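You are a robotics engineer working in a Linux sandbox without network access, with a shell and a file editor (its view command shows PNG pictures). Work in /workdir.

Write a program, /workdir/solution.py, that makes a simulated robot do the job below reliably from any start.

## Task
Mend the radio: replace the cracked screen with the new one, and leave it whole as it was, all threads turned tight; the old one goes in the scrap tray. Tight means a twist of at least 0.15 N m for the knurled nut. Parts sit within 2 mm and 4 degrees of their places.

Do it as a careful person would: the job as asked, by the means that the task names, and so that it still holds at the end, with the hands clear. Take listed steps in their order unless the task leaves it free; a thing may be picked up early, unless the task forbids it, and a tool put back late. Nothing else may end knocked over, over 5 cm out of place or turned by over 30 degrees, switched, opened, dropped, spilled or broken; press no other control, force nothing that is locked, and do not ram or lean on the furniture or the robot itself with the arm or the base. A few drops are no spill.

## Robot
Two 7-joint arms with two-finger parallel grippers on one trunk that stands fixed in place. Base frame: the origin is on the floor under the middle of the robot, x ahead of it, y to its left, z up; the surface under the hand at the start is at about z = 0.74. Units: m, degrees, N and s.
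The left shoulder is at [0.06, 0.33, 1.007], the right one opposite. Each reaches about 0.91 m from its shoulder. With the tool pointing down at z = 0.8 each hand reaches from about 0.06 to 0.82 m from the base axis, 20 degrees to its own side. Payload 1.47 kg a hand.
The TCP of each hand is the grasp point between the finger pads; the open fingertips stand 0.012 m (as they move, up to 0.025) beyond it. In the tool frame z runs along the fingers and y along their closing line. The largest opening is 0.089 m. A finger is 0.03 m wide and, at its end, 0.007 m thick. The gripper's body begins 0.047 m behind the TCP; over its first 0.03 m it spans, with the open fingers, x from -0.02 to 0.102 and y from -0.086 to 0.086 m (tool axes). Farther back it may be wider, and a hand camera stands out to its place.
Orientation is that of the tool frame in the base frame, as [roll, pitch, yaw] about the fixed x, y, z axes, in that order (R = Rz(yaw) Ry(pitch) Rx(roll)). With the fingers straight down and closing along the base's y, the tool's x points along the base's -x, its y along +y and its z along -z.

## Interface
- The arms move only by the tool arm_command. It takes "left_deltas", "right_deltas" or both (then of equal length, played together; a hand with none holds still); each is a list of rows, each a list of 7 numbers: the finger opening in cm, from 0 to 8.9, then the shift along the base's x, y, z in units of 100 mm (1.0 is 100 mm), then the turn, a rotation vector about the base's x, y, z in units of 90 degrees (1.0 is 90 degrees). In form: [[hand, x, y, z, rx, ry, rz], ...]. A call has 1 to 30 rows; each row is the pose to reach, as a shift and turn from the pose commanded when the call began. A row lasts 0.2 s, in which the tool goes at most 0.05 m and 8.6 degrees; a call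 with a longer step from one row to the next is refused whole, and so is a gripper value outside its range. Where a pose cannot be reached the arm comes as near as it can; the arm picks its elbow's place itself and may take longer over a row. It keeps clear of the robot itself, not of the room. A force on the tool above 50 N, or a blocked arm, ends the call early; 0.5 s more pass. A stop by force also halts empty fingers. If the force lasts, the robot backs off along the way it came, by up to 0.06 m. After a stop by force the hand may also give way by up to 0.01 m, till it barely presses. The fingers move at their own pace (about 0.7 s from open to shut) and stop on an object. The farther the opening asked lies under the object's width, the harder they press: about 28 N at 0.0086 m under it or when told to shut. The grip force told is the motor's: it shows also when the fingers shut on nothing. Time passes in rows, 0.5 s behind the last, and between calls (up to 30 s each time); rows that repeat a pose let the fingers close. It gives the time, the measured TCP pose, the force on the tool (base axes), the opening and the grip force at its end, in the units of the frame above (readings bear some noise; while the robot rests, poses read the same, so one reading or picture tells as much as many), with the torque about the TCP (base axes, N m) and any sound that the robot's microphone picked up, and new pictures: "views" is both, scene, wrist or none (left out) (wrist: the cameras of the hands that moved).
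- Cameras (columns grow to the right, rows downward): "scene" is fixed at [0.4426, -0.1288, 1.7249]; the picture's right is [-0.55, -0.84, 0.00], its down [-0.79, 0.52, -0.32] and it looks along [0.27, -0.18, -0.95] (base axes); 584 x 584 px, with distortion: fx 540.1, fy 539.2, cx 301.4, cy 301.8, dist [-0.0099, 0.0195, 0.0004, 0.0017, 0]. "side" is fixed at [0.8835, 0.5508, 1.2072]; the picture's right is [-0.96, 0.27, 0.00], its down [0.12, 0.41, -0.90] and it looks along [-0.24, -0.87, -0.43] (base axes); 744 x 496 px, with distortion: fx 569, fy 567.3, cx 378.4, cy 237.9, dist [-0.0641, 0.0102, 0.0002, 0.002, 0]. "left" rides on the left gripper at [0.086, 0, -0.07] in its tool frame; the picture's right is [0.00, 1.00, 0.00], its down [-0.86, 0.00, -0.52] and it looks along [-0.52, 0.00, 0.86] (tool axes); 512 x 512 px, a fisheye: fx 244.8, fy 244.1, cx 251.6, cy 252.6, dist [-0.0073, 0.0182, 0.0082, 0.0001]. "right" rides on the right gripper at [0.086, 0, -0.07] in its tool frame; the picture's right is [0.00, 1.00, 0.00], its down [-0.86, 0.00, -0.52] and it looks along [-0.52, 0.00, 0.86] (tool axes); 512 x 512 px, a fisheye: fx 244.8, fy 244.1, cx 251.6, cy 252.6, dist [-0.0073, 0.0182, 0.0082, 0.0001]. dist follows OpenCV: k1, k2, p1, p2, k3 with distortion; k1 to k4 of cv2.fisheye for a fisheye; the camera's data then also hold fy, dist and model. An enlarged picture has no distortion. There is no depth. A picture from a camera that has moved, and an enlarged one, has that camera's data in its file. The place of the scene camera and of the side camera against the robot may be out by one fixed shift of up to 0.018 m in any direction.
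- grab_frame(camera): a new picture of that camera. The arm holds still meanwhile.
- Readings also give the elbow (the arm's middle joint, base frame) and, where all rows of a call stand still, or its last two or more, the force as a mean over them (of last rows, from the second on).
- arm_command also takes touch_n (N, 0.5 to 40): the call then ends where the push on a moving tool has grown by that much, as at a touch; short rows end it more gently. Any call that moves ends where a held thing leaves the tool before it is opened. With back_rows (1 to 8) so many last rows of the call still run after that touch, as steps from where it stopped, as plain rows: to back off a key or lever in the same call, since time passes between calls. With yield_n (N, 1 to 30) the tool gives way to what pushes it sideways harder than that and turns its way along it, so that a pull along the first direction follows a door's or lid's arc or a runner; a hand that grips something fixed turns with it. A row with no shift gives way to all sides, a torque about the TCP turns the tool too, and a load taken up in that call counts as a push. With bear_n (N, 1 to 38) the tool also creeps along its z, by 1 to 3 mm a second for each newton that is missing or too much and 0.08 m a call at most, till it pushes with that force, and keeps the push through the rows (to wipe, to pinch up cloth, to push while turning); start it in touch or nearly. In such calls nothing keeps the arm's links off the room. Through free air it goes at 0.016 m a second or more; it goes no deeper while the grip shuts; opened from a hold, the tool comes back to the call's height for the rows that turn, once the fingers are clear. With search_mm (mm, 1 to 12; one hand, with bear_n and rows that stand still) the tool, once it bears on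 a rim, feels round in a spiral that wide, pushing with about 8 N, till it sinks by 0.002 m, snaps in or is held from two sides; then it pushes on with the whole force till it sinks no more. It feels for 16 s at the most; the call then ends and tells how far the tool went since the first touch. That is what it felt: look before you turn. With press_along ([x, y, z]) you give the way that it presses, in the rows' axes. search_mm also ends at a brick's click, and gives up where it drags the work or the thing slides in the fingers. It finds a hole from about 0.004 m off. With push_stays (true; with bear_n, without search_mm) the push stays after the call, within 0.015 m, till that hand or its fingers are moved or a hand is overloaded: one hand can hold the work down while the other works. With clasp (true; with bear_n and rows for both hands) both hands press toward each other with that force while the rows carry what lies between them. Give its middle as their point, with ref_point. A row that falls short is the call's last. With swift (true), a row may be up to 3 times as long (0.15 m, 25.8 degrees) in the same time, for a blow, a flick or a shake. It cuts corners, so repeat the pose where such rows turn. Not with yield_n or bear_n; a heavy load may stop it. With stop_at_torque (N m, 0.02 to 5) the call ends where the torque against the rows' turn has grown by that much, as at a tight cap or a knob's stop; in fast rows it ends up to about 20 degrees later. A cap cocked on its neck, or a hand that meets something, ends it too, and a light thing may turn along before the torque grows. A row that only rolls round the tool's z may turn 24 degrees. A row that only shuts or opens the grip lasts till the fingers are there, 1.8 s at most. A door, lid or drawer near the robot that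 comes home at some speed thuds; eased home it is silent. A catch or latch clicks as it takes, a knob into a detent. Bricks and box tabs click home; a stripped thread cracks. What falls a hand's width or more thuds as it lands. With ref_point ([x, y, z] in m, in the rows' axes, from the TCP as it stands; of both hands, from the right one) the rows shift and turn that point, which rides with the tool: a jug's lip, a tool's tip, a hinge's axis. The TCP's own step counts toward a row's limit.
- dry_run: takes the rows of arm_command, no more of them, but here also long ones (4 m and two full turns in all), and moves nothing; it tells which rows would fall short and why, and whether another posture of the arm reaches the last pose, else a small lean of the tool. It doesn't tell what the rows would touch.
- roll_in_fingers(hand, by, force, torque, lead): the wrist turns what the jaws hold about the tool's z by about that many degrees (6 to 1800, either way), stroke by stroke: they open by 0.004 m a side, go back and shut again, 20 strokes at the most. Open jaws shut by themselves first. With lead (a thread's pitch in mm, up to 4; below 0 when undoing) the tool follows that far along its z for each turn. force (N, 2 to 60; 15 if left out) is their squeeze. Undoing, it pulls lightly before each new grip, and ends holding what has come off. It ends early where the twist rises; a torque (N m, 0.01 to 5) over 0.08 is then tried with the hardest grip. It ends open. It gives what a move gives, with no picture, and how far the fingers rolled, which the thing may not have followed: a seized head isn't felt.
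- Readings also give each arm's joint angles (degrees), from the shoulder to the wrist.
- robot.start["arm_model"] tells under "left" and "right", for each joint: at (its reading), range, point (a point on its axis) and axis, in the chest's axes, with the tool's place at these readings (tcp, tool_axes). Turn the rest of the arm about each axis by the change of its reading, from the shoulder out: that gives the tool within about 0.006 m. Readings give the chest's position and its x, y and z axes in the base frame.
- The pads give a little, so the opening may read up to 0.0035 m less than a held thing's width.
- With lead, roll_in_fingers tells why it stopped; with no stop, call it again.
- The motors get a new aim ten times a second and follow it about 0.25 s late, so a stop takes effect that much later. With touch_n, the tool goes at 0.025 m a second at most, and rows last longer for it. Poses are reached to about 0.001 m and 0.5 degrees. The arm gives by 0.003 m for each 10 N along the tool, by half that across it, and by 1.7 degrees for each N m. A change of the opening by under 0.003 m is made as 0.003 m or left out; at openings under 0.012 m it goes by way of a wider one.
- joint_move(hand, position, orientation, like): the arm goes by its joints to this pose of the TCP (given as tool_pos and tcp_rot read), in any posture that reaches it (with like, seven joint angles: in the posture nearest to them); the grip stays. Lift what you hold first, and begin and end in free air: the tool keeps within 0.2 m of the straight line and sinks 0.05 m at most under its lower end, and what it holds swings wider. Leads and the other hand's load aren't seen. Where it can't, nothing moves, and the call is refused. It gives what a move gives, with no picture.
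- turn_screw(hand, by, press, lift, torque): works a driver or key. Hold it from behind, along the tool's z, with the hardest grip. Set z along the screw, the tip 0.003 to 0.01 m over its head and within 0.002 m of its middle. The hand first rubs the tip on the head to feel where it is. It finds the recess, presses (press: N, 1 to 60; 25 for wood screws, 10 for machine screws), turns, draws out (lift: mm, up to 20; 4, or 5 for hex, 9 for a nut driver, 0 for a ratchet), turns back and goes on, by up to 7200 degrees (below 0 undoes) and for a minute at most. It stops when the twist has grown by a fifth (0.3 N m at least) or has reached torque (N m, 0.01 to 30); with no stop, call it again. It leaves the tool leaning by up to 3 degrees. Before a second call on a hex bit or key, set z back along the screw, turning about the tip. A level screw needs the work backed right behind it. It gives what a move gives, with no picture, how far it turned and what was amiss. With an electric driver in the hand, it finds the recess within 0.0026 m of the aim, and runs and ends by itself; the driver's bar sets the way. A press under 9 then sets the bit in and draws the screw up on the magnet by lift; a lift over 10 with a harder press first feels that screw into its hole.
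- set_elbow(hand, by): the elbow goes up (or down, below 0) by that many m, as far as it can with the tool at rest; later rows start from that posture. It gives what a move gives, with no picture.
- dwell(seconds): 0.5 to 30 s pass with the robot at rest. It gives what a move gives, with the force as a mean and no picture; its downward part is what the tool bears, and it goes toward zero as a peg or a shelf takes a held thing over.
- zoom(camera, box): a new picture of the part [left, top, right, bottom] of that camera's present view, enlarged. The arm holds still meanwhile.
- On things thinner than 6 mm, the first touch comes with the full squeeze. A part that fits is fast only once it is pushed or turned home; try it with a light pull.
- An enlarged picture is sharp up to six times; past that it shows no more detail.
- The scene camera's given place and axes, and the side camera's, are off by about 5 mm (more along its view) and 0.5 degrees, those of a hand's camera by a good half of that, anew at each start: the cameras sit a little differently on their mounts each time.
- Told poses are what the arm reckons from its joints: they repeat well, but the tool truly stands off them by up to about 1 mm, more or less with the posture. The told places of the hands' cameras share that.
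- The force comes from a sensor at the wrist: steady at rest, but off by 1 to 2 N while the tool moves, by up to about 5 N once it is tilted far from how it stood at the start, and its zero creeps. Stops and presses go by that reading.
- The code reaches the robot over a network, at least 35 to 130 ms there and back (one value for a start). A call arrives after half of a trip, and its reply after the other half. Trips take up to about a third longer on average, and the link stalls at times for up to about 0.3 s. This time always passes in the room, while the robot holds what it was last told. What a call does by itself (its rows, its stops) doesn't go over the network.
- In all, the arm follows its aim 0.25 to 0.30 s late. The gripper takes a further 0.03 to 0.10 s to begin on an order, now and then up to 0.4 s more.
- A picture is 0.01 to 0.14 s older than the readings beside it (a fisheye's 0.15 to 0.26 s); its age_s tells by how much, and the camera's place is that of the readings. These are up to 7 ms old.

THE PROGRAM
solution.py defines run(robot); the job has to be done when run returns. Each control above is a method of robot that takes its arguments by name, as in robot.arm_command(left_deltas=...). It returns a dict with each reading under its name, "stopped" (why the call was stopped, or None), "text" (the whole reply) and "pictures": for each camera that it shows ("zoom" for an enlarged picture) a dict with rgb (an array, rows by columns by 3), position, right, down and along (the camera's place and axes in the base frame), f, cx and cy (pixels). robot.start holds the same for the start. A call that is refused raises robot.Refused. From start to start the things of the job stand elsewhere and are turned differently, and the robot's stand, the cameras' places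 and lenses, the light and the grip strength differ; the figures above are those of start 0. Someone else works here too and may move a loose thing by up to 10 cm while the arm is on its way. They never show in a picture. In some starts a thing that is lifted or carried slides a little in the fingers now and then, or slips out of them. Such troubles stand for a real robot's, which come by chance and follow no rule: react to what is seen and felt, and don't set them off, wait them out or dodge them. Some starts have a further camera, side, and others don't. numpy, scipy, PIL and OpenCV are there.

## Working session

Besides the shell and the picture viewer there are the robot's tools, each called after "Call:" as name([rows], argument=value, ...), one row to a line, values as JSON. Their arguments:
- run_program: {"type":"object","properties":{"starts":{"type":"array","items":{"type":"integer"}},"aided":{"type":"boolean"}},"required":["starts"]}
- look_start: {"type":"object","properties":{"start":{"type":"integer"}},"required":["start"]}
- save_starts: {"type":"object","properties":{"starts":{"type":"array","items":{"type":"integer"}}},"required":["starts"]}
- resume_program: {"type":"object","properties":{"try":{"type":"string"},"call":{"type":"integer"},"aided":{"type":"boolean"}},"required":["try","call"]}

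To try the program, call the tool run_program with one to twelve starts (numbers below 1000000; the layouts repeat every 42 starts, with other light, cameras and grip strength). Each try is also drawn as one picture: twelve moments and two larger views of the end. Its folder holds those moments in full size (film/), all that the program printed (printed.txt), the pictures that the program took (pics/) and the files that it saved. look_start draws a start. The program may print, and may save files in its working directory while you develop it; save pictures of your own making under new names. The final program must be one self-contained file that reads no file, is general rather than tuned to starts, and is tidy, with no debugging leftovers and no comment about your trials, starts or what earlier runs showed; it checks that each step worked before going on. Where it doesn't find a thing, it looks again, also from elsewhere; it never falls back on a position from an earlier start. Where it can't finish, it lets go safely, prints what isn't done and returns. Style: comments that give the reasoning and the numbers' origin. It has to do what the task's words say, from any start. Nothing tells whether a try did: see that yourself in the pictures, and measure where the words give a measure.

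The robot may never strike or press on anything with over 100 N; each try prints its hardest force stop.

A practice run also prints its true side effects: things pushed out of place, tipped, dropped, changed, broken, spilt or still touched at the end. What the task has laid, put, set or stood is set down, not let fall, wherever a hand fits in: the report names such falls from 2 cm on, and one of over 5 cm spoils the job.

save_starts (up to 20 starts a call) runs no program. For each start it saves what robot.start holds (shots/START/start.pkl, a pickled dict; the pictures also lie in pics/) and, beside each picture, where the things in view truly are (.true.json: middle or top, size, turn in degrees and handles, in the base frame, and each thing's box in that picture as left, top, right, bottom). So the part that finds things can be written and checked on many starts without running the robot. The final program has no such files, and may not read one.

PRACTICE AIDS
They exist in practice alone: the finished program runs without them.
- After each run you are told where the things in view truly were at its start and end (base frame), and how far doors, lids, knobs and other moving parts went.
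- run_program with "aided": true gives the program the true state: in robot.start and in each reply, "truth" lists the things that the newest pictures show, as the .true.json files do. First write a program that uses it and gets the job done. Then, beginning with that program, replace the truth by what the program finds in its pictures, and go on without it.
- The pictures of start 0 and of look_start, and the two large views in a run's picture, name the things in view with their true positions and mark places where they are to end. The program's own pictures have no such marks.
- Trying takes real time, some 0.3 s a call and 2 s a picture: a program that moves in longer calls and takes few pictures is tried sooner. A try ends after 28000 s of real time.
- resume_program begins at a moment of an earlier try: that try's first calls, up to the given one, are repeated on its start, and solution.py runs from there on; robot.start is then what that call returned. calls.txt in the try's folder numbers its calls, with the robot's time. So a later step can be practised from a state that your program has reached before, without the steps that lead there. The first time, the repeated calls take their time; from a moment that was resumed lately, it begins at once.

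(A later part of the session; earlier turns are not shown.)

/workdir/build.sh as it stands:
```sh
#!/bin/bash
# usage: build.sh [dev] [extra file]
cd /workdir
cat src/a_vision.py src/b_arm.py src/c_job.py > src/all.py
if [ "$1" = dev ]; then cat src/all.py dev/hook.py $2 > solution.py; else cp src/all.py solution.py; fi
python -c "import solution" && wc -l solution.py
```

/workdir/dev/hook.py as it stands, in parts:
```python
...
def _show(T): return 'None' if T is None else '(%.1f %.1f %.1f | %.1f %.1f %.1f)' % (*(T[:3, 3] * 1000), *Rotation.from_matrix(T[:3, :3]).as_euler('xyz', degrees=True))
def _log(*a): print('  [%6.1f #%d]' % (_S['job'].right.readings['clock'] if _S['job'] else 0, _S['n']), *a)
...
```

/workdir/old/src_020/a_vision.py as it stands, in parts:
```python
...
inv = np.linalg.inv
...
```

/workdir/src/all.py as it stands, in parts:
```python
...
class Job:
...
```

Call:
run_program(starts=[212,213,214,215,216,217,218,219,220,221,222,223])

```text
start 212: the program ran to its end; ended at 782 s after 469 calls; force stops 0; side effects: none; picture: runs/040_start212/film.png
truly, at the start (base frame, m): radio body middle [0.469, -0.371, 0.773], turned -117.0 degrees; new screen middle [0.563, -0.141, 0.749], turned -129.0 degrees; screen frame middle [0.411, -0.341, 0.775], turned -117.0 degrees; face plate middle [0.452, -0.362, 0.783], turned -117.0 degrees; knurled nut middle [0.436, -0.282, 0.789], turned -117.0 degrees; knurled nut middle [0.378, -0.396, 0.789], turned -117.0 degrees; cracked screen middle [0.411, -0.341, 0.77], turned -117.0 degrees; scrap top [0.714, -0.029, 0.744], turned -57.0 degrees; scrap tray middle [0.714, -0.029, 0.752], turned -57.0 degrees
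truly, at the end (base frame, m): radio body middle [0.469, -0.369, 0.773], turned -117.0 degrees; new screen middle [0.411, -0.339, 0.77], turned -117.0 degrees; screen frame middle [0.411, -0.339, 0.775], turned -117.0 degrees; face plate middle [0.452, -0.36, 0.783], turned -117.0 degrees; knurled nut middle [0.436, -0.281, 0.789], turned -53.0 degrees; knurled nut middle [0.378, -0.395, 0.789], turned -68.0 degrees; cracked screen middle [0.714, -0.029, 0.753], turned -155.0 degrees; scrap top [0.714, -0.029, 0.744], turned -57.0 degrees
done: find the radio
done: find the scrap tray and the new screen
done: unscrew the left nut
done: unscrew the right nut
done: take out the face plate
done: take out the screen frame
done: put the cracked screen in the scrap tray
done: fit the new screen
done: fit the screen frame
done: fit the face plate
done: screw the left nut on tight
done: screw the right nut on tight
done: see that the cracked screen still lies in the tray
the radio is mended

start 213: the program ran to its end; ended at 766 s after 461 calls; force stops 0; side effects: none; picture: runs/040_start213/film.png
truly, at the start (base frame, m): radio body middle [0.774, -0.238, 0.773], turned -65.0 degrees; new screen middle [0.48, -0.112, 0.749], turned 43.0 degrees; screen frame middle [0.715, -0.267, 0.775], turned -65.0 degrees; face plate middle [0.756, -0.247, 0.783], turned -65.0 degrees; knurled nut middle [0.684, -0.21, 0.789], turned -65.0 degrees; knurled nut middle [0.738, -0.326, 0.789], turned -65.0 degrees; cracked screen middle [0.715, -0.267, 0.77], turned -65.0 degrees; scrap top [0.811, 0.064, 0.744], turned -134.0 degrees
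truly, at the end (base frame, m): radio body middle [0.773, -0.24, 0.773], turned -64.0 degrees; new screen middle [0.714, -0.268, 0.77], turned 116.0 degrees; screen frame middle [0.714, -0.269, 0.775], turned -64.0 degrees; face plate middle [0.755, -0.249, 0.783], turned -64.0 degrees; knurled nut middle [0.682, -0.213, 0.789], turned 3.0 degrees; knurled nut middle [0.738, -0.328, 0.789], turned -2.0 degrees; cracked screen middle [0.811, 0.064, 0.753], turned -19.0 degrees; scrap top [0.811, 0.064, 0.744], turned -134.0 degrees
done: find the radio
done: find the scrap tray and the new screen
done: unscrew the left nut
done: unscrew the right nut
done: take out the face plate
done: take out the screen frame
put the cracked screen in the scrap tray: the cracked screen does not show in the tray
done: put the cracked screen in the scrap tray
done: fit the new screen
done: fit the screen frame
done: fit the face plate
done: screw the left nut on tight
done: screw the right nut on tight
done: see that the cracked screen still lies in the tray
the radio is mended

start 214: the program ran to its end; ended at 750 s after 445 calls; force stops 0; side effects: none; picture: runs/040_start214/film.png
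truly, at the start (base frame, m): radio body middle [0.632, -0.178, 0.773], turned -140.0 degrees; new screen middle [0.577, 0.003, 0.749], turned 131.0 degrees; screen frame middle [0.59, -0.128, 0.775], turned -140.0 degrees; face plate middle [0.619, -0.163, 0.783], turned -140.0 degrees; knurled nut middle [0.636, -0.084, 0.789], turned -140.0 degrees; knurled nut middle [0.538, -0.166, 0.789], turned -140.0 degrees; cracked screen middle [0.59, -0.128, 0.77], turned -140.0 degrees; scrap top [0.711, 0.052, 0.744], turned -70.0 degrees
truly, at the end (base frame, m): radio body middle [0.631, -0.178, 0.773], turned -140.0 degrees; new screen middle [0.589, -0.128, 0.77], turned -141.0 degrees; screen frame middle [0.59, -0.128, 0.775], turned -140.0 degrees; face plate middle [0.619, -0.163, 0.783], turned -141.0 degrees; knurled nut middle [0.636, -0.084, 0.789], turned -62.0 degrees; knurled nut middle [0.537, -0.165, 0.789], turned -95.0 degrees; cracked screen middle [0.711, 0.052, 0.753], turned 157.0 degrees; scrap top [0.711, 0.052, 0.744], turned -70.0 degrees
done: find the radio
done: find the scrap tray and the new screen
done: unscrew the left nut
done: unscrew the right nut
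done: take out the face plate
done: take out the screen frame
done: put the cracked screen in the scrap tray
done: fit the new screen
done: fit the screen frame
done: fit the face plate
done: screw the left nut on tight
done: screw the right nut on tight
done: see that the cracked screen still lies in the tray
the radio is mended

start 215: the program ran to its end; ended at 722 s after 445 calls; force stops 0; side effects: none; picture: runs/040_start215/film.png
truly, at the start (base frame, m): radio body middle [0.639, -0.284, 0.773], turned -120.0 degrees; new screen middle [0.535, -0.084, 0.749], turned 163.0 degrees; screen frame middle [0.583, -0.25, 0.775], turned -120.0 degrees; face plate middle [0.622, -0.274, 0.783], turned -120.0 degrees; knurled nut middle [0.612, -0.193, 0.789], turned -120.0 degrees; knurled nut middle [0.547, -0.304, 0.789], turned -120.0 degrees; cracked screen middle [0.583, -0.25, 0.77], turned -120.0 degrees; scrap top [0.449, 0.06, 0.744], turned 39.0 degrees; scrap tray middle [0.449, 0.06, 0.752], turned 39.0 degrees
truly, at the end (base frame, m): radio body middle [0.638, -0.283, 0.773], turned -121.0 degrees; new screen middle [0.582, -0.25, 0.77], turned -121.0 degrees; screen frame middle [0.582, -0.25, 0.775], turned -121.0 degrees; face plate middle [0.622, -0.273, 0.783], turned -121.0 degrees; knurled nut middle [0.611, -0.193, 0.789], turned -42.0 degrees; knurled nut middle [0.545, -0.302, 0.789], turned -68.0 degrees; cracked screen middle [0.448, 0.06, 0.753], turned -135.0 degrees; scrap top [0.449, 0.06, 0.744], turned 39.0 degrees
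done: find the radio
done: find the scrap tray and the new screen
done: unscrew the left nut
done: unscrew the right nut
done: take out the face plate
done: take out the screen frame
done: put the cracked screen in the scrap tray
done: fit the new screen
done: fit the screen frame
done: fit the face plate
done: screw the left nut on tight
done: screw the right nut on tight
done: see that the cracked screen still lies in the tray
the radio is mended

start 216: the program ran to its end; ended at 762 s after 458 calls; force stops 0; side effects: none; picture: runs/040_start216/film.png
truly, at the start (base frame, m): radio body middle [0.585, -0.184, 0.773], turned -123.0 degrees; new screen middle [0.581, -0.008, 0.749], turned 145.0 degrees; screen frame middle [0.53, -0.148, 0.775], turned -123.0 degrees; face plate middle [0.569, -0.173, 0.783], turned -123.0 degrees; knurled nut middle [0.561, -0.092, 0.789], turned -123.0 degrees; knurled nut middle [0.492, -0.2, 0.789], turned -123.0 degrees; cracked screen middle [0.53, -0.148, 0.77], turned -123.0 degrees; scrap top [0.643, 0.157, 0.744], turned -72.0 degrees; scrap tray middle [0.643, 0.157, 0.752], turned -72.0 degrees
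truly, at the end (base frame, m): radio body middle [0.58, -0.185, 0.773], turned -126.0 degrees; new screen middle [0.528, -0.147, 0.77], turned 54.0 degrees; screen frame middle [0.528, -0.148, 0.775], turned -126.0 degrees; face plate middle [0.565, -0.174, 0.783], turned -126.0 degrees; knurled nut middle [0.562, -0.093, 0.789], turned -71.0 degrees; knurled nut middle [0.486, -0.196, 0.789], turned -82.0 degrees; cracked screen middle [0.643, 0.157, 0.753], turned 163.0 degrees; scrap top [0.643, 0.157, 0.744], turned -72.0 degrees
done: find the radio
done: find the scrap tray and the new screen
done: unscrew the left nut
done: unscrew the right nut
done: take out the face plate
done: take out the screen frame
done: put the cracked screen in the scrap tray
done: fit the new screen
done: fit the screen frame
done: fit the face plate
done: screw the left nut on tight
done: screw the right nut on tight
done: see that the cracked screen still lies in the tray
the radio is mended

start 217: the program ran to its end; ended at 748 s after 451 calls; force stops 0; side effects: none; picture: runs/040_start217/film.png
truly, at the start (base frame, m): radio body middle [0.547, -0.168, 0.773], turned -159.0 degrees; new screen middle [0.4, 0.102, 0.749], turned 95.0 degrees; screen frame middle [0.524, -0.107, 0.775], turned -159.0 degrees; face plate middle [0.541, -0.15, 0.783], turned -159.0 degrees; knurled nut middle [0.583, -0.081, 0.789], turned -159.0 degrees; knurled nut middle [0.463, -0.126, 0.789], turned -159.0 degrees; cracked screen middle [0.524, -0.107, 0.77], turned -159.0 degrees; scrap top [0.674, 0.13, 0.744], turned 136.0 degrees; scrap tray middle [0.674, 0.13, 0.752], turned 136.0 degrees
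truly, at the end (base frame, m): radio body middle [0.547, -0.168, 0.773], turned -160.0 degrees; new screen middle [0.525, -0.106, 0.77], turned 20.0 degrees; screen frame middle [0.525, -0.106, 0.775], turned -160.0 degrees; face plate middle [0.54, -0.149, 0.783], turned -160.0 degrees; knurled nut middle [0.583, -0.081, 0.789], turned -102.0 degrees; knurled nut middle [0.463, -0.124, 0.789], turned -104.0 degrees; cracked screen middle [0.673, 0.13, 0.753], turned 162.0 degrees; scrap top [0.674, 0.13, 0.744], turned 136.0 degrees
done: find the radio
done: find the scrap tray and the new screen
done: unscrew the left nut
done: unscrew the right nut
done: take out the face plate
done: take out the screen frame
done: put the cracked screen in the scrap tray
done: fit the new screen
done: fit the screen frame
done: fit the face plate
done: screw the left nut on tight
done: screw the right nut on tight
done: see that the cracked screen still lies in the tray
the radio is mended

start 218: the program ran to its end; ended at 711 s after 430 calls; force stops 0; side effects: none; picture: runs/040_start218/film.png
truly, at the start (base frame, m): radio body middle [0.574, -0.186, 0.773], turned -75.0 degrees; new screen middle [0.652, -0.031, 0.749], turned 117.0 degrees; screen frame middle [0.511, -0.203, 0.775], turned -75.0 degrees; face plate middle [0.555, -0.191, 0.783], turned -75.0 degrees; knurled nut middle [0.49, -0.143, 0.789], turned -75.0 degrees; knurled nut middle [0.524, -0.266, 0.789], turned -75.0 degrees; cracked screen middle [0.511, -0.203, 0.77], turned -75.0 degrees; scrap top [0.351, -0.004, 0.744], turned -132.0 degrees; scrap tray middle [0.351, -0.004, 0.752], turned -132.0 degrees
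truly, at the end (base frame, m): radio body middle [0.572, -0.186, 0.773], turned -76.0 degrees; new screen middle [0.509, -0.202, 0.77], turned 104.0 degrees; screen frame middle [0.509, -0.202, 0.775], turned -75.0 degrees; face plate middle [0.553, -0.19, 0.783], turned -75.0 degrees; knurled nut middle [0.489, -0.141, 0.789], turned -23.0 degrees; knurled nut middle [0.521, -0.265, 0.789], turned -18.0 degrees; cracked screen middle [0.35, -0.004, 0.753], turned -132.0 degrees; scrap top [0.351, -0.004, 0.744], turned -132.0 degrees
done: find the radio
done: find the scrap tray and the new screen
done: unscrew the left nut
done: unscrew the right nut
done: take out the face plate
done: take out the screen frame
done: put the cracked screen in the scrap tray
done: fit the new screen
done: fit the screen frame
done: fit the face plate
done: screw the left nut on tight
done: screw the right nut on tight
done: see that the cracked screen still lies in the tray
the radio is mended

start 219: the program ran to its end; ended at 806 s after 486 calls; force stops 0; side effects: none; picture: runs/040_start219/film.png
truly, at the start (base frame, m): radio body middle [0.709, -0.266, 0.773], turned -50.0 degrees; new screen middle [0.586, -0.062, 0.749], turned 20.0 degrees; screen frame middle [0.658, -0.308, 0.775], turned -50.0 degrees; face plate middle [0.694, -0.279, 0.783], turned -50.0 degrees; knurled nut middle [0.614, -0.262, 0.789], turned -50.0 degrees; knurled nut middle [0.696, -0.36, 0.789], turned -50.0 degrees; cracked screen middle [0.658, -0.308, 0.77], turned -50.0 degrees; scrap top [0.741, 0.158, 0.744], turned -61.0 degrees
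truly, at the end (base frame, m): radio body middle [0.708, -0.268, 0.773], turned -50.0 degrees; new screen middle [0.659, -0.31, 0.77], turned -50.0 degrees; screen frame middle [0.659, -0.31, 0.775], turned -50.0 degrees; face plate middle [0.694, -0.281, 0.783], turned -50.0 degrees; knurled nut middle [0.614, -0.264, 0.789], turned 27.0 degrees; knurled nut middle [0.696, -0.362, 0.789], turned 0.0 degrees; cracked screen middle [0.741, 0.158, 0.753], turned -14.0 degrees; scrap top [0.741, 0.158, 0.744], turned -61.0 degrees
done: find the radio
done: find the scrap tray and the new screen
done: unscrew the left nut
done: unscrew the right nut
take out the face plate: the face plate slipped out of the fingers
take out the face plate: the face plate slipped out of the fingers
done: take out the face plate
done: take out the screen frame
done: put the cracked screen in the scrap tray
done: fit the new screen
done: fit the screen frame
done: fit the face plate
done: screw the left nut on tight
done: screw the right nut on tight
done: see that the cracked screen still lies in the tray
the radio is mended

start 220: the program ran to its end; ended at 754 s after 451 calls; force stops 0; side effects: none; picture: runs/040_start220/film.png
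truly, at the start (base frame, m): radio body middle [0.67, -0.248, 0.773], turned -89.0 degrees; new screen middle [0.648, -0.016, 0.749], turned -89.0 degrees; screen frame middle [0.604, -0.249, 0.775], turned -89.0 degrees; face plate middle [0.65, -0.248, 0.783], turned -89.0 degrees; knurled nut middle [0.599, -0.185, 0.789], turned -89.0 degrees; knurled nut middle [0.601, -0.313, 0.789], turned -89.0 degrees; cracked screen middle [0.604, -0.249, 0.77], turned -89.0 degrees; scrap top [0.817, 0.002, 0.744], turned 65.0 degrees
truly, at the end (base frame, m): radio body middle [0.668, -0.249, 0.773], turned -89.0 degrees; new screen middle [0.602, -0.25, 0.77], turned -90.0 degrees; screen frame middle [0.603, -0.25, 0.775], turned -89.0 degrees; face plate middle [0.648, -0.249, 0.783], turned -90.0 degrees; knurled nut middle [0.597, -0.186, 0.789], turned -41.0 degrees; knurled nut middle [0.599, -0.314, 0.789], turned -27.0 degrees; cracked screen middle [0.818, 0.002, 0.753], turned 156.0 degrees; scrap top [0.817, 0.002, 0.744], turned 65.0 degrees
done: find the radio
done: find the scrap tray and the new screen
done: unscrew the left nut
done: unscrew the right nut
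done: take out the face plate
done: take out the screen frame
done: put the cracked screen in the scrap tray
done: fit the new screen
done: fit the screen frame
done: fit the face plate
done: screw the left nut on tight
done: screw the right nut on tight
done: see that the cracked screen still lies in the tray
the radio is mended

start 221: the program ran to its end; ended at 804 s after 471 calls; force stops 0; side effects: none; picture: runs/040_start221/film.png
truly, at the start (base frame, m): radio body middle [0.678, -0.206, 0.773], turned -138.0 degrees; new screen middle [0.773, -0.007, 0.749], turned -36.0 degrees; screen frame middle [0.634, -0.157, 0.775], turned -138.0 degrees; face plate middle [0.665, -0.192, 0.783], turned -138.0 degrees; knurled nut middle [0.679, -0.112, 0.789], turned -138.0 degrees; knurled nut middle [0.584, -0.197, 0.789], turned -138.0 degrees; cracked screen middle [0.634, -0.157, 0.77], turned -138.0 degrees; scrap top [0.717, 0.262, 0.744], turned -96.0 degrees; scrap tray middle [0.717, 0.262, 0.752], turned -96.0 degrees
truly, at the end (base frame, m): radio body middle [0.677, -0.205, 0.773], turned -139.0 degrees; new screen middle [0.634, -0.156, 0.77], turned -139.0 degrees; screen frame middle [0.634, -0.156, 0.775], turned -139.0 degrees; face plate middle [0.665, -0.19, 0.783], turned -139.0 degrees; knurled nut middle [0.68, -0.111, 0.789], turned -80.0 degrees; knurled nut middle [0.583, -0.195, 0.789], turned -94.0 degrees; cracked screen middle [0.716, 0.262, 0.753], turned 174.0 degrees; scrap top [0.717, 0.262, 0.744], turned -96.0 degrees
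done: find the radio
done: find the scrap tray and the new screen
done: unscrew the left nut
done: unscrew the right nut
done: take out the face plate
done: take out the screen frame
done: put the cracked screen in the scrap tray
done: fit the new screen
done: fit the screen frame
done: fit the face plate
done: screw the left nut on tight
done: screw the right nut on tight
done: see that the cracked screen still lies in the tray
the radio is mended

start 222: the program ran to its end; ended at 718 s after 429 calls; force stops 0; side effects: none; picture: runs/040_start222/film.png
truly, at the start (base frame, m): radio body middle [0.398, -0.092, 0.773], turned -76.0 degrees; new screen middle [0.424, 0.072, 0.749], turned -177.0 degrees; screen frame middle [0.334, -0.108, 0.775], turned -76.0 degrees; face plate middle [0.378, -0.097, 0.783], turned -76.0 degrees; knurled nut middle [0.314, -0.047, 0.789], turned -76.0 degrees; knurled nut middle [0.346, -0.171, 0.789], turned -76.0 degrees; cracked screen middle [0.334, -0.108, 0.77], turned -76.0 degrees; scrap top [0.618, 0.022, 0.744], turned -98.0 degrees; scrap tray middle [0.618, 0.022, 0.752], turned -98.0 degrees
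truly, at the end (base frame, m): radio body middle [0.396, -0.09, 0.773], turned -77.0 degrees; new screen middle [0.333, -0.105, 0.77], turned 103.0 degrees; screen frame middle [0.333, -0.104, 0.775], turned -77.0 degrees; face plate middle [0.377, -0.094, 0.783], turned -77.0 degrees; knurled nut middle [0.314, -0.043, 0.789], turned -25.0 degrees; knurled nut middle [0.343, -0.168, 0.789], turned -23.0 degrees; cracked screen middle [0.617, 0.022, 0.753], turned -148.0 degrees; scrap top [0.618, 0.022, 0.744], turned -98.0 degrees
done: find the radio
done: find the scrap tray and the new screen
done: unscrew the left nut
done: unscrew the right nut
done: take out the face plate
done: take out the screen frame
done: put the cracked screen in the scrap tray
done: fit the new screen
done: fit the screen frame
done: fit the face plate
done: screw the left nut on tight
done: screw the right nut on tight
done: see that the cracked screen still lies in the tray
the radio is mended

start 223: the program ran to its end; ended at 760 s after 464 calls; force stops 0; side effects: none; picture: runs/040_start223/film.png
truly, at the start (base frame, m): radio body middle [0.672, -0.114, 0.773], turned -91.0 degrees; new screen middle [0.406, 0.133, 0.749], turned 106.0 degrees; screen frame middle [0.606, -0.113, 0.775], turned -91.0 degrees; face plate middle [0.652, -0.114, 0.783], turned -91.0 degrees; knurled nut middle [0.603, -0.049, 0.789], turned -91.0 degrees; knurled nut middle [0.601, -0.177, 0.789], turned -91.0 degrees; cracked screen middle [0.606, -0.113, 0.77], turned -91.0 degrees; scrap top [0.631, 0.126, 0.744], turned 2.0 degrees; scrap tray middle [0.631, 0.126, 0.752], turned 2.0 degrees
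truly, at the end (base frame, m): radio body middle [0.671, -0.115, 0.773], turned -90.0 degrees; new screen middle [0.605, -0.115, 0.77], turned 90.0 degrees; screen frame middle [0.605, -0.115, 0.775], turned -90.0 degrees; face plate middle [0.651, -0.115, 0.783], turned -90.0 degrees; knurled nut middle [0.601, -0.051, 0.789], turned -31.0 degrees; knurled nut middle [0.601, -0.179, 0.789], turned -31.0 degrees; cracked screen middle [0.631, 0.126, 0.753], turned 160.0 degrees; scrap top [0.631, 0.126, 0.744], turned 2.0 degrees
done: find the radio
done: find the scrap tray and the new screen
done: unscrew the left nut
done: unscrew the right nut
done: take out the face plate
done: take out the screen frame
done: put the cracked screen in the scrap tray
done: fit the new screen
done: fit the screen frame
done: fit the face plate
done: screw the left nut on tight
done: screw the right nut on tight
done: see that the cracked screen still lies in the tray
the radio is mended
```

```bash
cd /workdir && ls runs/040_start213/pics | grep -v json | tr '\n' ' '; echo; ls runs/040_start219/pics | grep -v json | tr '\n' ' '; echo; sed -n 150,200p runs/040_start219/calls.txt | tr '\n' ';'; cat mont.py
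```

```text
000_left.png 000_right.png 000_scene.png 000_side.png 004_scene.png 007_zoom.png 009_zoom.png 012_zoom.png 013_right.png 015_zoom.png 016_right.png 019_zoom.png 020_right.png 022_zoom.png 023_right.png 026_scene.png 029_zoom.png 031_zoom.png 034_zoom.png 036_scene.png 043_zoom.png 045_zoom.png 048_zoom.png 051_zoom.png 110_zoom.png 119_zoom.png 123_zoom.png 177_zoom.png 186_zoom.png 188_zoom.png 193_zoom.png 195_zoom.png 204_zoom.png 206_zoom.png 212_zoom.png 214_zoom.png 223_zoom.png 225_zoom.png 227_zoom.png 233_zoom.png 235_zoom.png 244_zoom.png 247_zoom.png 252_zoom.png 256_zoom.png 258_zoom.png 267_zoom.png 269_zoom.png 271_zoom.png 273_zoom.png 275_zoom.png 277_zoom.png 282_zoom.png 285_zoom.png 287_zoom.png 294_zoom.png 296_zoom.png 298_zoom.png 300_zoom.png 306_zoom.png 308_zoom.png 310_zoom.png 317_zoom.png 320_zoom.png 322_zoom.png 324_zoom.png 329_zoom.png 331_zoom.png 334_zoom.png 344_zoom.png 346_zoom.png 348_zoom.png 350_zoom.png 356_zoom.png 358_zoom.png 360_zoom.png 367_zoom.png 369_zoom.png 372_zoom.png 425_zoom.png 427_zoom.png 429_zoom.png 435_zoom.png 437_zoom.png 439_zoom.png 447_zoom.png 449_zoom.png 452_zoom.png 509_zoom.png 511_zoom.png 
000_left.png 000_right.png 000_scene.png 000_side.png 004_scene.png 008_zoom.png 010_zoom.png 013_zoom.png 014_right.png 016_zoom.png 017_right.png 020_zoom.png 021_right.png 023_zoom.png 024_right.png 027_scene.png 034_zoom.png 036_zoom.png 038_zoom.png 041_scene.png 043_zoom.png 046_zoom.png 048_zoom.png 052_zoom.png 110_zoom.png 119_zoom.png 123_zoom.png 177_zoom.png 186_zoom.png 188_zoom.png 195_zoom.png 198_zoom.png 205_zoom.png 207_zoom.png 213_zoom.png 215_zoom.png 224_zoom.png 226_zoom.png 228_zoom.png 230_zoom.png 236_zoom.png 238_zoom.png 247_zoom.png 249_zoom.png 251_zoom.png 256_zoom.png 259_zoom.png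 267_zoom.png 271_zoom.png 276_zoom.png 278_zoom.png 280_zoom.png 290_zoom.png 292_zoom.png 294_zoom.png 296_zoom.png 302_zoom.png 304_zoom.png 306_zoom.png 315_zoom.png 317_zoom.png 326_zoom.png 328_zoom.png 330_zoom.png 332_zoom.png 338_zoom.png 340_zoom.png 342_zoom.png 349_zoom.png 351_zoom.png 353_zoom.png 356_zoom.png 361_zoom.png 363_zoom.png 365_zoom.png 372_zoom.png 374_zoom.png 377_zoom.png 379_zoom.png 384_zoom.png 386_zoom.png 388_zoom.png 396_zoom.png 398_zoom.png 402_zoom.png 454_zoom.png 456_zoom.png 458_zoom.png 464_zoom.png 466_zoom.png 468_zoom.png 476_zoom.png 478_zoom.png 481_zoom.png 534_zoom.png 536_zoom.png 
150 262.2 s arm_command;151 263.3 s arm_command;152 264.3 s arm_command;153 265.7 s arm_command;154 268.1 s arm_command;155 268.1 s zoom;156 270.4 s arm_command;157 270.5 s zoom;158 272.0 s arm_command;159 274.0 s arm_command;160 274.9 s arm_command;161 276.6 s arm_command;162 277.8 s arm_command;163 280.0 s arm_command;164 280.0 s zoom;165 283.5 s arm_command;166 283.6 s zoom;167 285.1 s arm_command;168 287.1 s arm_command;169 288.3 s arm_command;170 290.4 s arm_command;171 291.6 s arm_command;172 293.8 s arm_command;173 293.8 s zoom;174 297.5 s arm_command;175 297.6 s zoom;176 299.1 s arm_command;177 301.1 s arm_command;178 302.2 s arm_command;179 304.2 s arm_command;180 304.3 s zoom;181 307.8 s arm_command;182 307.9 s zoom;183 309.4 s arm_command;184 312.6 s arm_command;185 315.0 s arm_command;186 316.2 s arm_command;187 317.2 s arm_command;188 318.6 s arm_command;189 321.2 s arm_command;190 321.3 s zoom;191 322.8 s arm_command;192 322.9 s zoom;193 325.6 s arm_command;194 325.6 s zoom;195 328.4 s arm_command;196 328.4 s zoom;197 329.8 s arm_command;198 332.6 s arm_command;199 334.2 s arm_command;200 336.2 s arm_command;import sys,cv2,numpy as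 np,glob
def mont(files,out='v/m.png',cols=3,size=512):
    ims=[]
    for f in files:
        i=cv2.imread(f)
        k=size/max(i.shape[:2]); i=cv2.resize(i,None,fx=k,fy=k,interpolation=cv2.INTER_AREA if k<1 else cv2.INTER_CUBIC)
        i=cv2.copyMakeBorder(i,0,size-i.shape[0],0,size-i.shape[1],0)
        cv2.putText(i,f.split('/')[-1][:-4],(5,20),0,.6,(0,255,255),2); ims.append(i)
    while len(ims)%cols: ims.append(ims[0]*0)
    cv2.imwrite(out,np.vstack([np.hstack(ims[j:j+cols]) for j in range(0,len(ims),cols)]))
if __name__=='__main__':
    mont(sys.argv[3:],cols=int(sys.argv[1]),size=int(sys.argv[2]))
```

View /workdir/runs/040_start213/film.png

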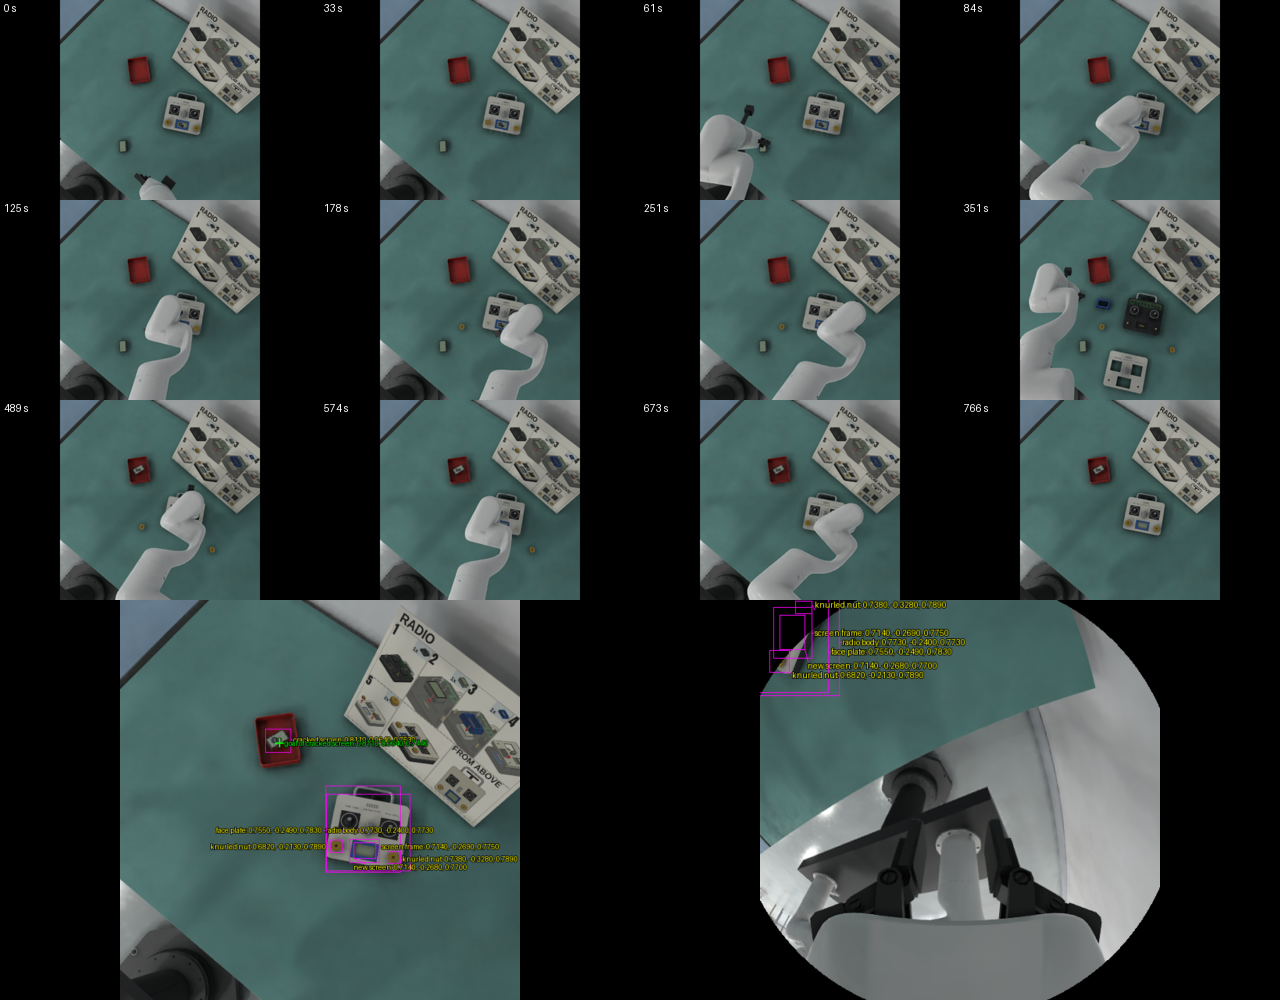

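```bash
cd /workdir && A=runs/040_start213/pics; B=runs/040_start219/pics; python mont.py 6 270 $A/{247,252,256,258,267,269,271,273,275,277,509,511}_zoom.png $B/{186,188,195,198,205,207,213,215,224,226,228,230}_zoom.png; sed -n 215,250p runs/040_start213/calls.txt | tr '\n' ';'
```

```text
215 368.1 s zoom;216 369.0 s arm_command;217 371.5 s arm_command;218 371.6 s zoom;219 373.0 s arm_command;220 373.1 s zoom;221 374.5 s arm_command;222 377.7 s arm_command;223 380.5 s arm_command;224 381.6 s arm_command;225 383.0 s arm_command;226 387.6 s arm_command;227 392.2 s arm_command;228 392.2 s zoom;229 393.8 s arm_command;230 393.9 s zoom;231 395.5 s arm_command;232 395.6 s zoom;233 398.4 s arm_command;234 398.4 s zoom;235 401.6 s arm_command;236 401.6 s zoom;237 403.4 s arm_command;238 403.4 s zoom;239 404.9 s arm_command;240 408.5 s arm_command;241 409.4 s arm_command;242 412.0 s arm_command;243 412.1 s zoom;244 415.7 s arm_command;245 415.8 s zoom;246 417.2 s arm_command;247 417.2 s zoom;248 418.7 s arm_command;249 421.3 s arm_command;250 423.4 s arm_command;
```

View /workdir/v/m.png

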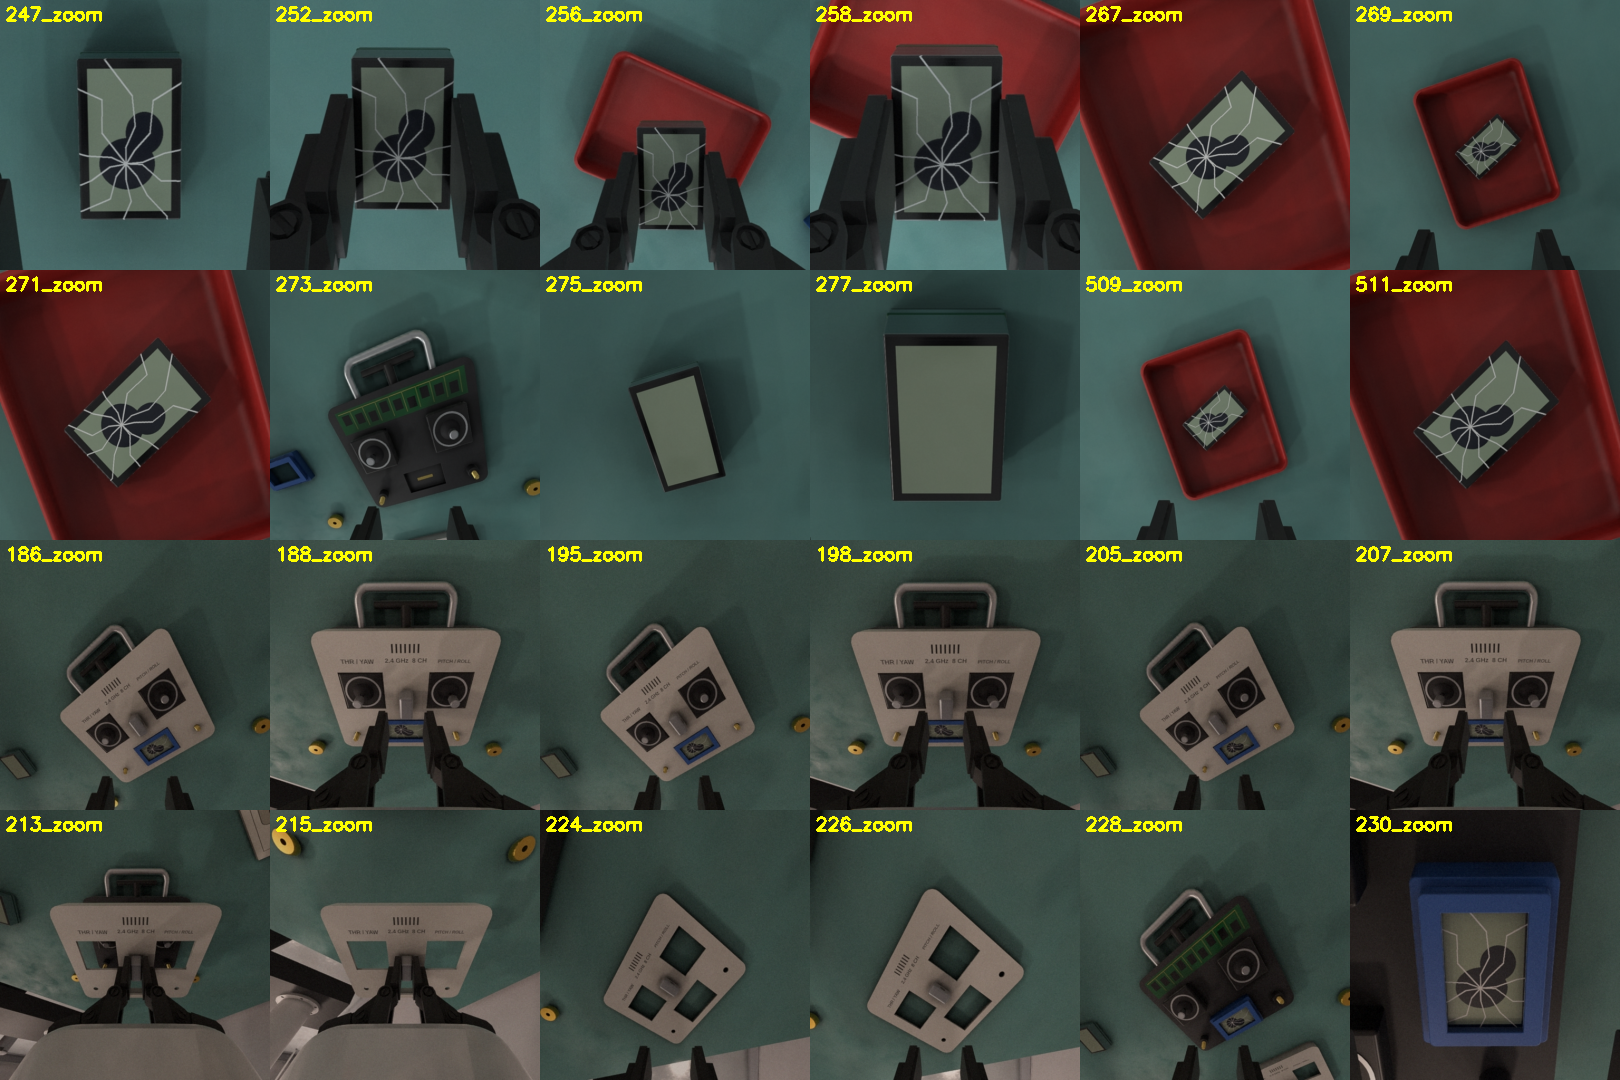

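```bash
cd /workdir && for f in runs/0{20,22,26,30,31}_*/printed.txt; do grep -H slipped $f; done; for f in runs/03[35]_*/printed.txt; do awk -v f=$f '/slipped/{ if (prev !~ /^DROP/) print f": "$0 } {prev=$0}' $f; done; cat > dev/upto.py <<'E'

_steps = Job.steps
Job.steps = lambda self: list(_steps(self))[:7]
_in = Job.in_tray
def _it(self, T):
    _log('in_tray', _show(inv(self.tray.pose) @ T), 'tray', _show(self.tray.pose)); return _in(self, T)
Job.in_tray = _it
E
./build.sh dev dev/upto.py
```

```text
runs/020_start0/printed.txt:take out the face plate: the face plate slipped out of the fingers
runs/022_start0/printed.txt:unscrew the right nut: the right nut slipped out of the fingers
runs/022_start11/printed.txt:fit the new screen: the new screen slipped out of the fingers
runs/022_start11/printed.txt:screw the left nut on tight: the left nut slipped out of the fingers
runs/022_start37/printed.txt:fit the face plate: the face plate slipped out of the fingers
runs/031_start117/printed.txt:put the cracked screen in the scrap tray: the cracked screen slipped out of the fingers
runs/033_start142/printed.txt: unscrew the right nut: the right nut slipped out of the fingers
runs/035_start148/printed.txt: take out the screen frame: the screen frame slipped out of the fingers
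runs/035_start152/printed.txt: screw the right nut on tight: the right nut slipped out of the fingers
1500 solution.py
```

Call:
run_program(starts=[208,213,219], aided=true)

```text
start 208: the program ran to its end; ended at 358 s after 209 calls; force stops 0; side effects: none; picture: runs/041_start208/film.png
truly, at the start (base frame, m): radio body middle [0.54, -0.24, 0.773], turned -87.0 degrees; new screen middle [0.503, 0.08, 0.749], turned 103.0 degrees; screen frame middle [0.475, -0.243, 0.775], turned -87.0 degrees; face plate middle [0.52, -0.241, 0.783], turned -87.0 degrees; knurled nut middle [0.467, -0.18, 0.789], turned -87.0 degrees; knurled nut middle [0.474, -0.308, 0.789], turned -87.0 degrees; cracked screen middle [0.475, -0.243, 0.77], turned -87.0 degrees; scrap top [0.722, -0.144, 0.744], turned 89.0 degrees; scrap tray middle [0.722, -0.144, 0.752], turned 89.0 degrees
truly, at the end (base frame, m): radio body middle [0.54, -0.24, 0.773], turned -87.0 degrees; new screen middle [0.503, 0.08, 0.749], turned 103.0 degrees; screen frame middle [0.5, -0.04, 0.749], turned -86.0 degrees; face plate middle [0.63, -0.475, 0.757], turned -87.0 degrees; knurled nut middle [0.405, -0.08, 0.747], turned -13.0 degrees; knurled nut middle [0.39, -0.39, 0.747], turned -9.0 degrees; cracked screen middle [0.721, -0.143, 0.753], turned -164.0 degrees; scrap top [0.722, -0.144, 0.744], turned 89.0 degrees
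the radio is mended
END clock 358.3 calls 209

start 213: the program ran to its end; ended at 405 s after 234 calls; force stops 0; side effects: none; picture: runs/041_start213/film.png
truly, at the start (base frame, m): radio body middle [0.774, -0.238, 0.773], turned -65.0 degrees; new screen middle [0.48, -0.112, 0.749], turned 43.0 degrees; screen frame middle [0.715, -0.267, 0.775], turned -65.0 degrees; face plate middle [0.756, -0.247, 0.783], turned -65.0 degrees; knurled nut middle [0.684, -0.21, 0.789], turned -65.0 degrees; knurled nut middle [0.738, -0.326, 0.789], turned -65.0 degrees; cracked screen middle [0.715, -0.267, 0.77], turned -65.0 degrees; scrap top [0.811, 0.064, 0.744], turned -134.0 degrees
truly, at the end (base frame, m): radio body middle [0.774, -0.238, 0.773], turned -65.0 degrees; new screen middle [0.48, -0.112, 0.749], turned 43.0 degrees; screen frame middle [0.676, -0.066, 0.749], turned -65.0 degrees; face plate middle [0.526, -0.365, 0.757], turned -65.0 degrees; knurled nut middle [0.595, -0.13, 0.747], turned 24.0 degrees; knurled nut middle [0.71, -0.44, 0.747], turned 23.0 degrees; cracked screen middle [0.812, 0.064, 0.753], turned -19.0 degrees; scrap top [0.811, 0.064, 0.744], turned -134.0 degrees
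put the cracked screen in the scrap tray: the cracked screen does not show in the tray
the radio is mended
END clock 405.2 calls 234

start 219: the program ran to its end; ended at 405 s after 231 calls; force stops 0; side effects: none; picture: runs/041_start219/film.png
truly, at the start (base frame, m): radio body middle [0.709, -0.266, 0.773], turned -50.0 degrees; new screen middle [0.586, -0.062, 0.749], turned 20.0 degrees; screen frame middle [0.658, -0.308, 0.775], turned -50.0 degrees; face plate middle [0.694, -0.279, 0.783], turned -50.0 degrees; knurled nut middle [0.614, -0.262, 0.789], turned -50.0 degrees; knurled nut middle [0.696, -0.36, 0.789], turned -50.0 degrees; cracked screen middle [0.658, -0.308, 0.77], turned -50.0 degrees; scrap top [0.741, 0.158, 0.744], turned -61.0 degrees
truly, at the end (base frame, m): radio body middle [0.708, -0.267, 0.773], turned -50.0 degrees; new screen middle [0.586, -0.062, 0.749], turned 20.0 degrees; screen frame middle [0.701, -0.081, 0.749], turned -50.0 degrees; face plate middle [0.47, -0.41, 0.757], turned -50.0 degrees; knurled nut middle [0.505, -0.21, 0.747], turned 33.0 degrees; knurled nut middle [0.695, -0.48, 0.747], turned 38.0 degrees; cracked screen middle [0.742, 0.158, 0.753], turned -14.0 degrees; scrap top [0.741, 0.158, 0.744], turned -61.0 degrees
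the radio is mended
END clock 404.9 calls 231
```

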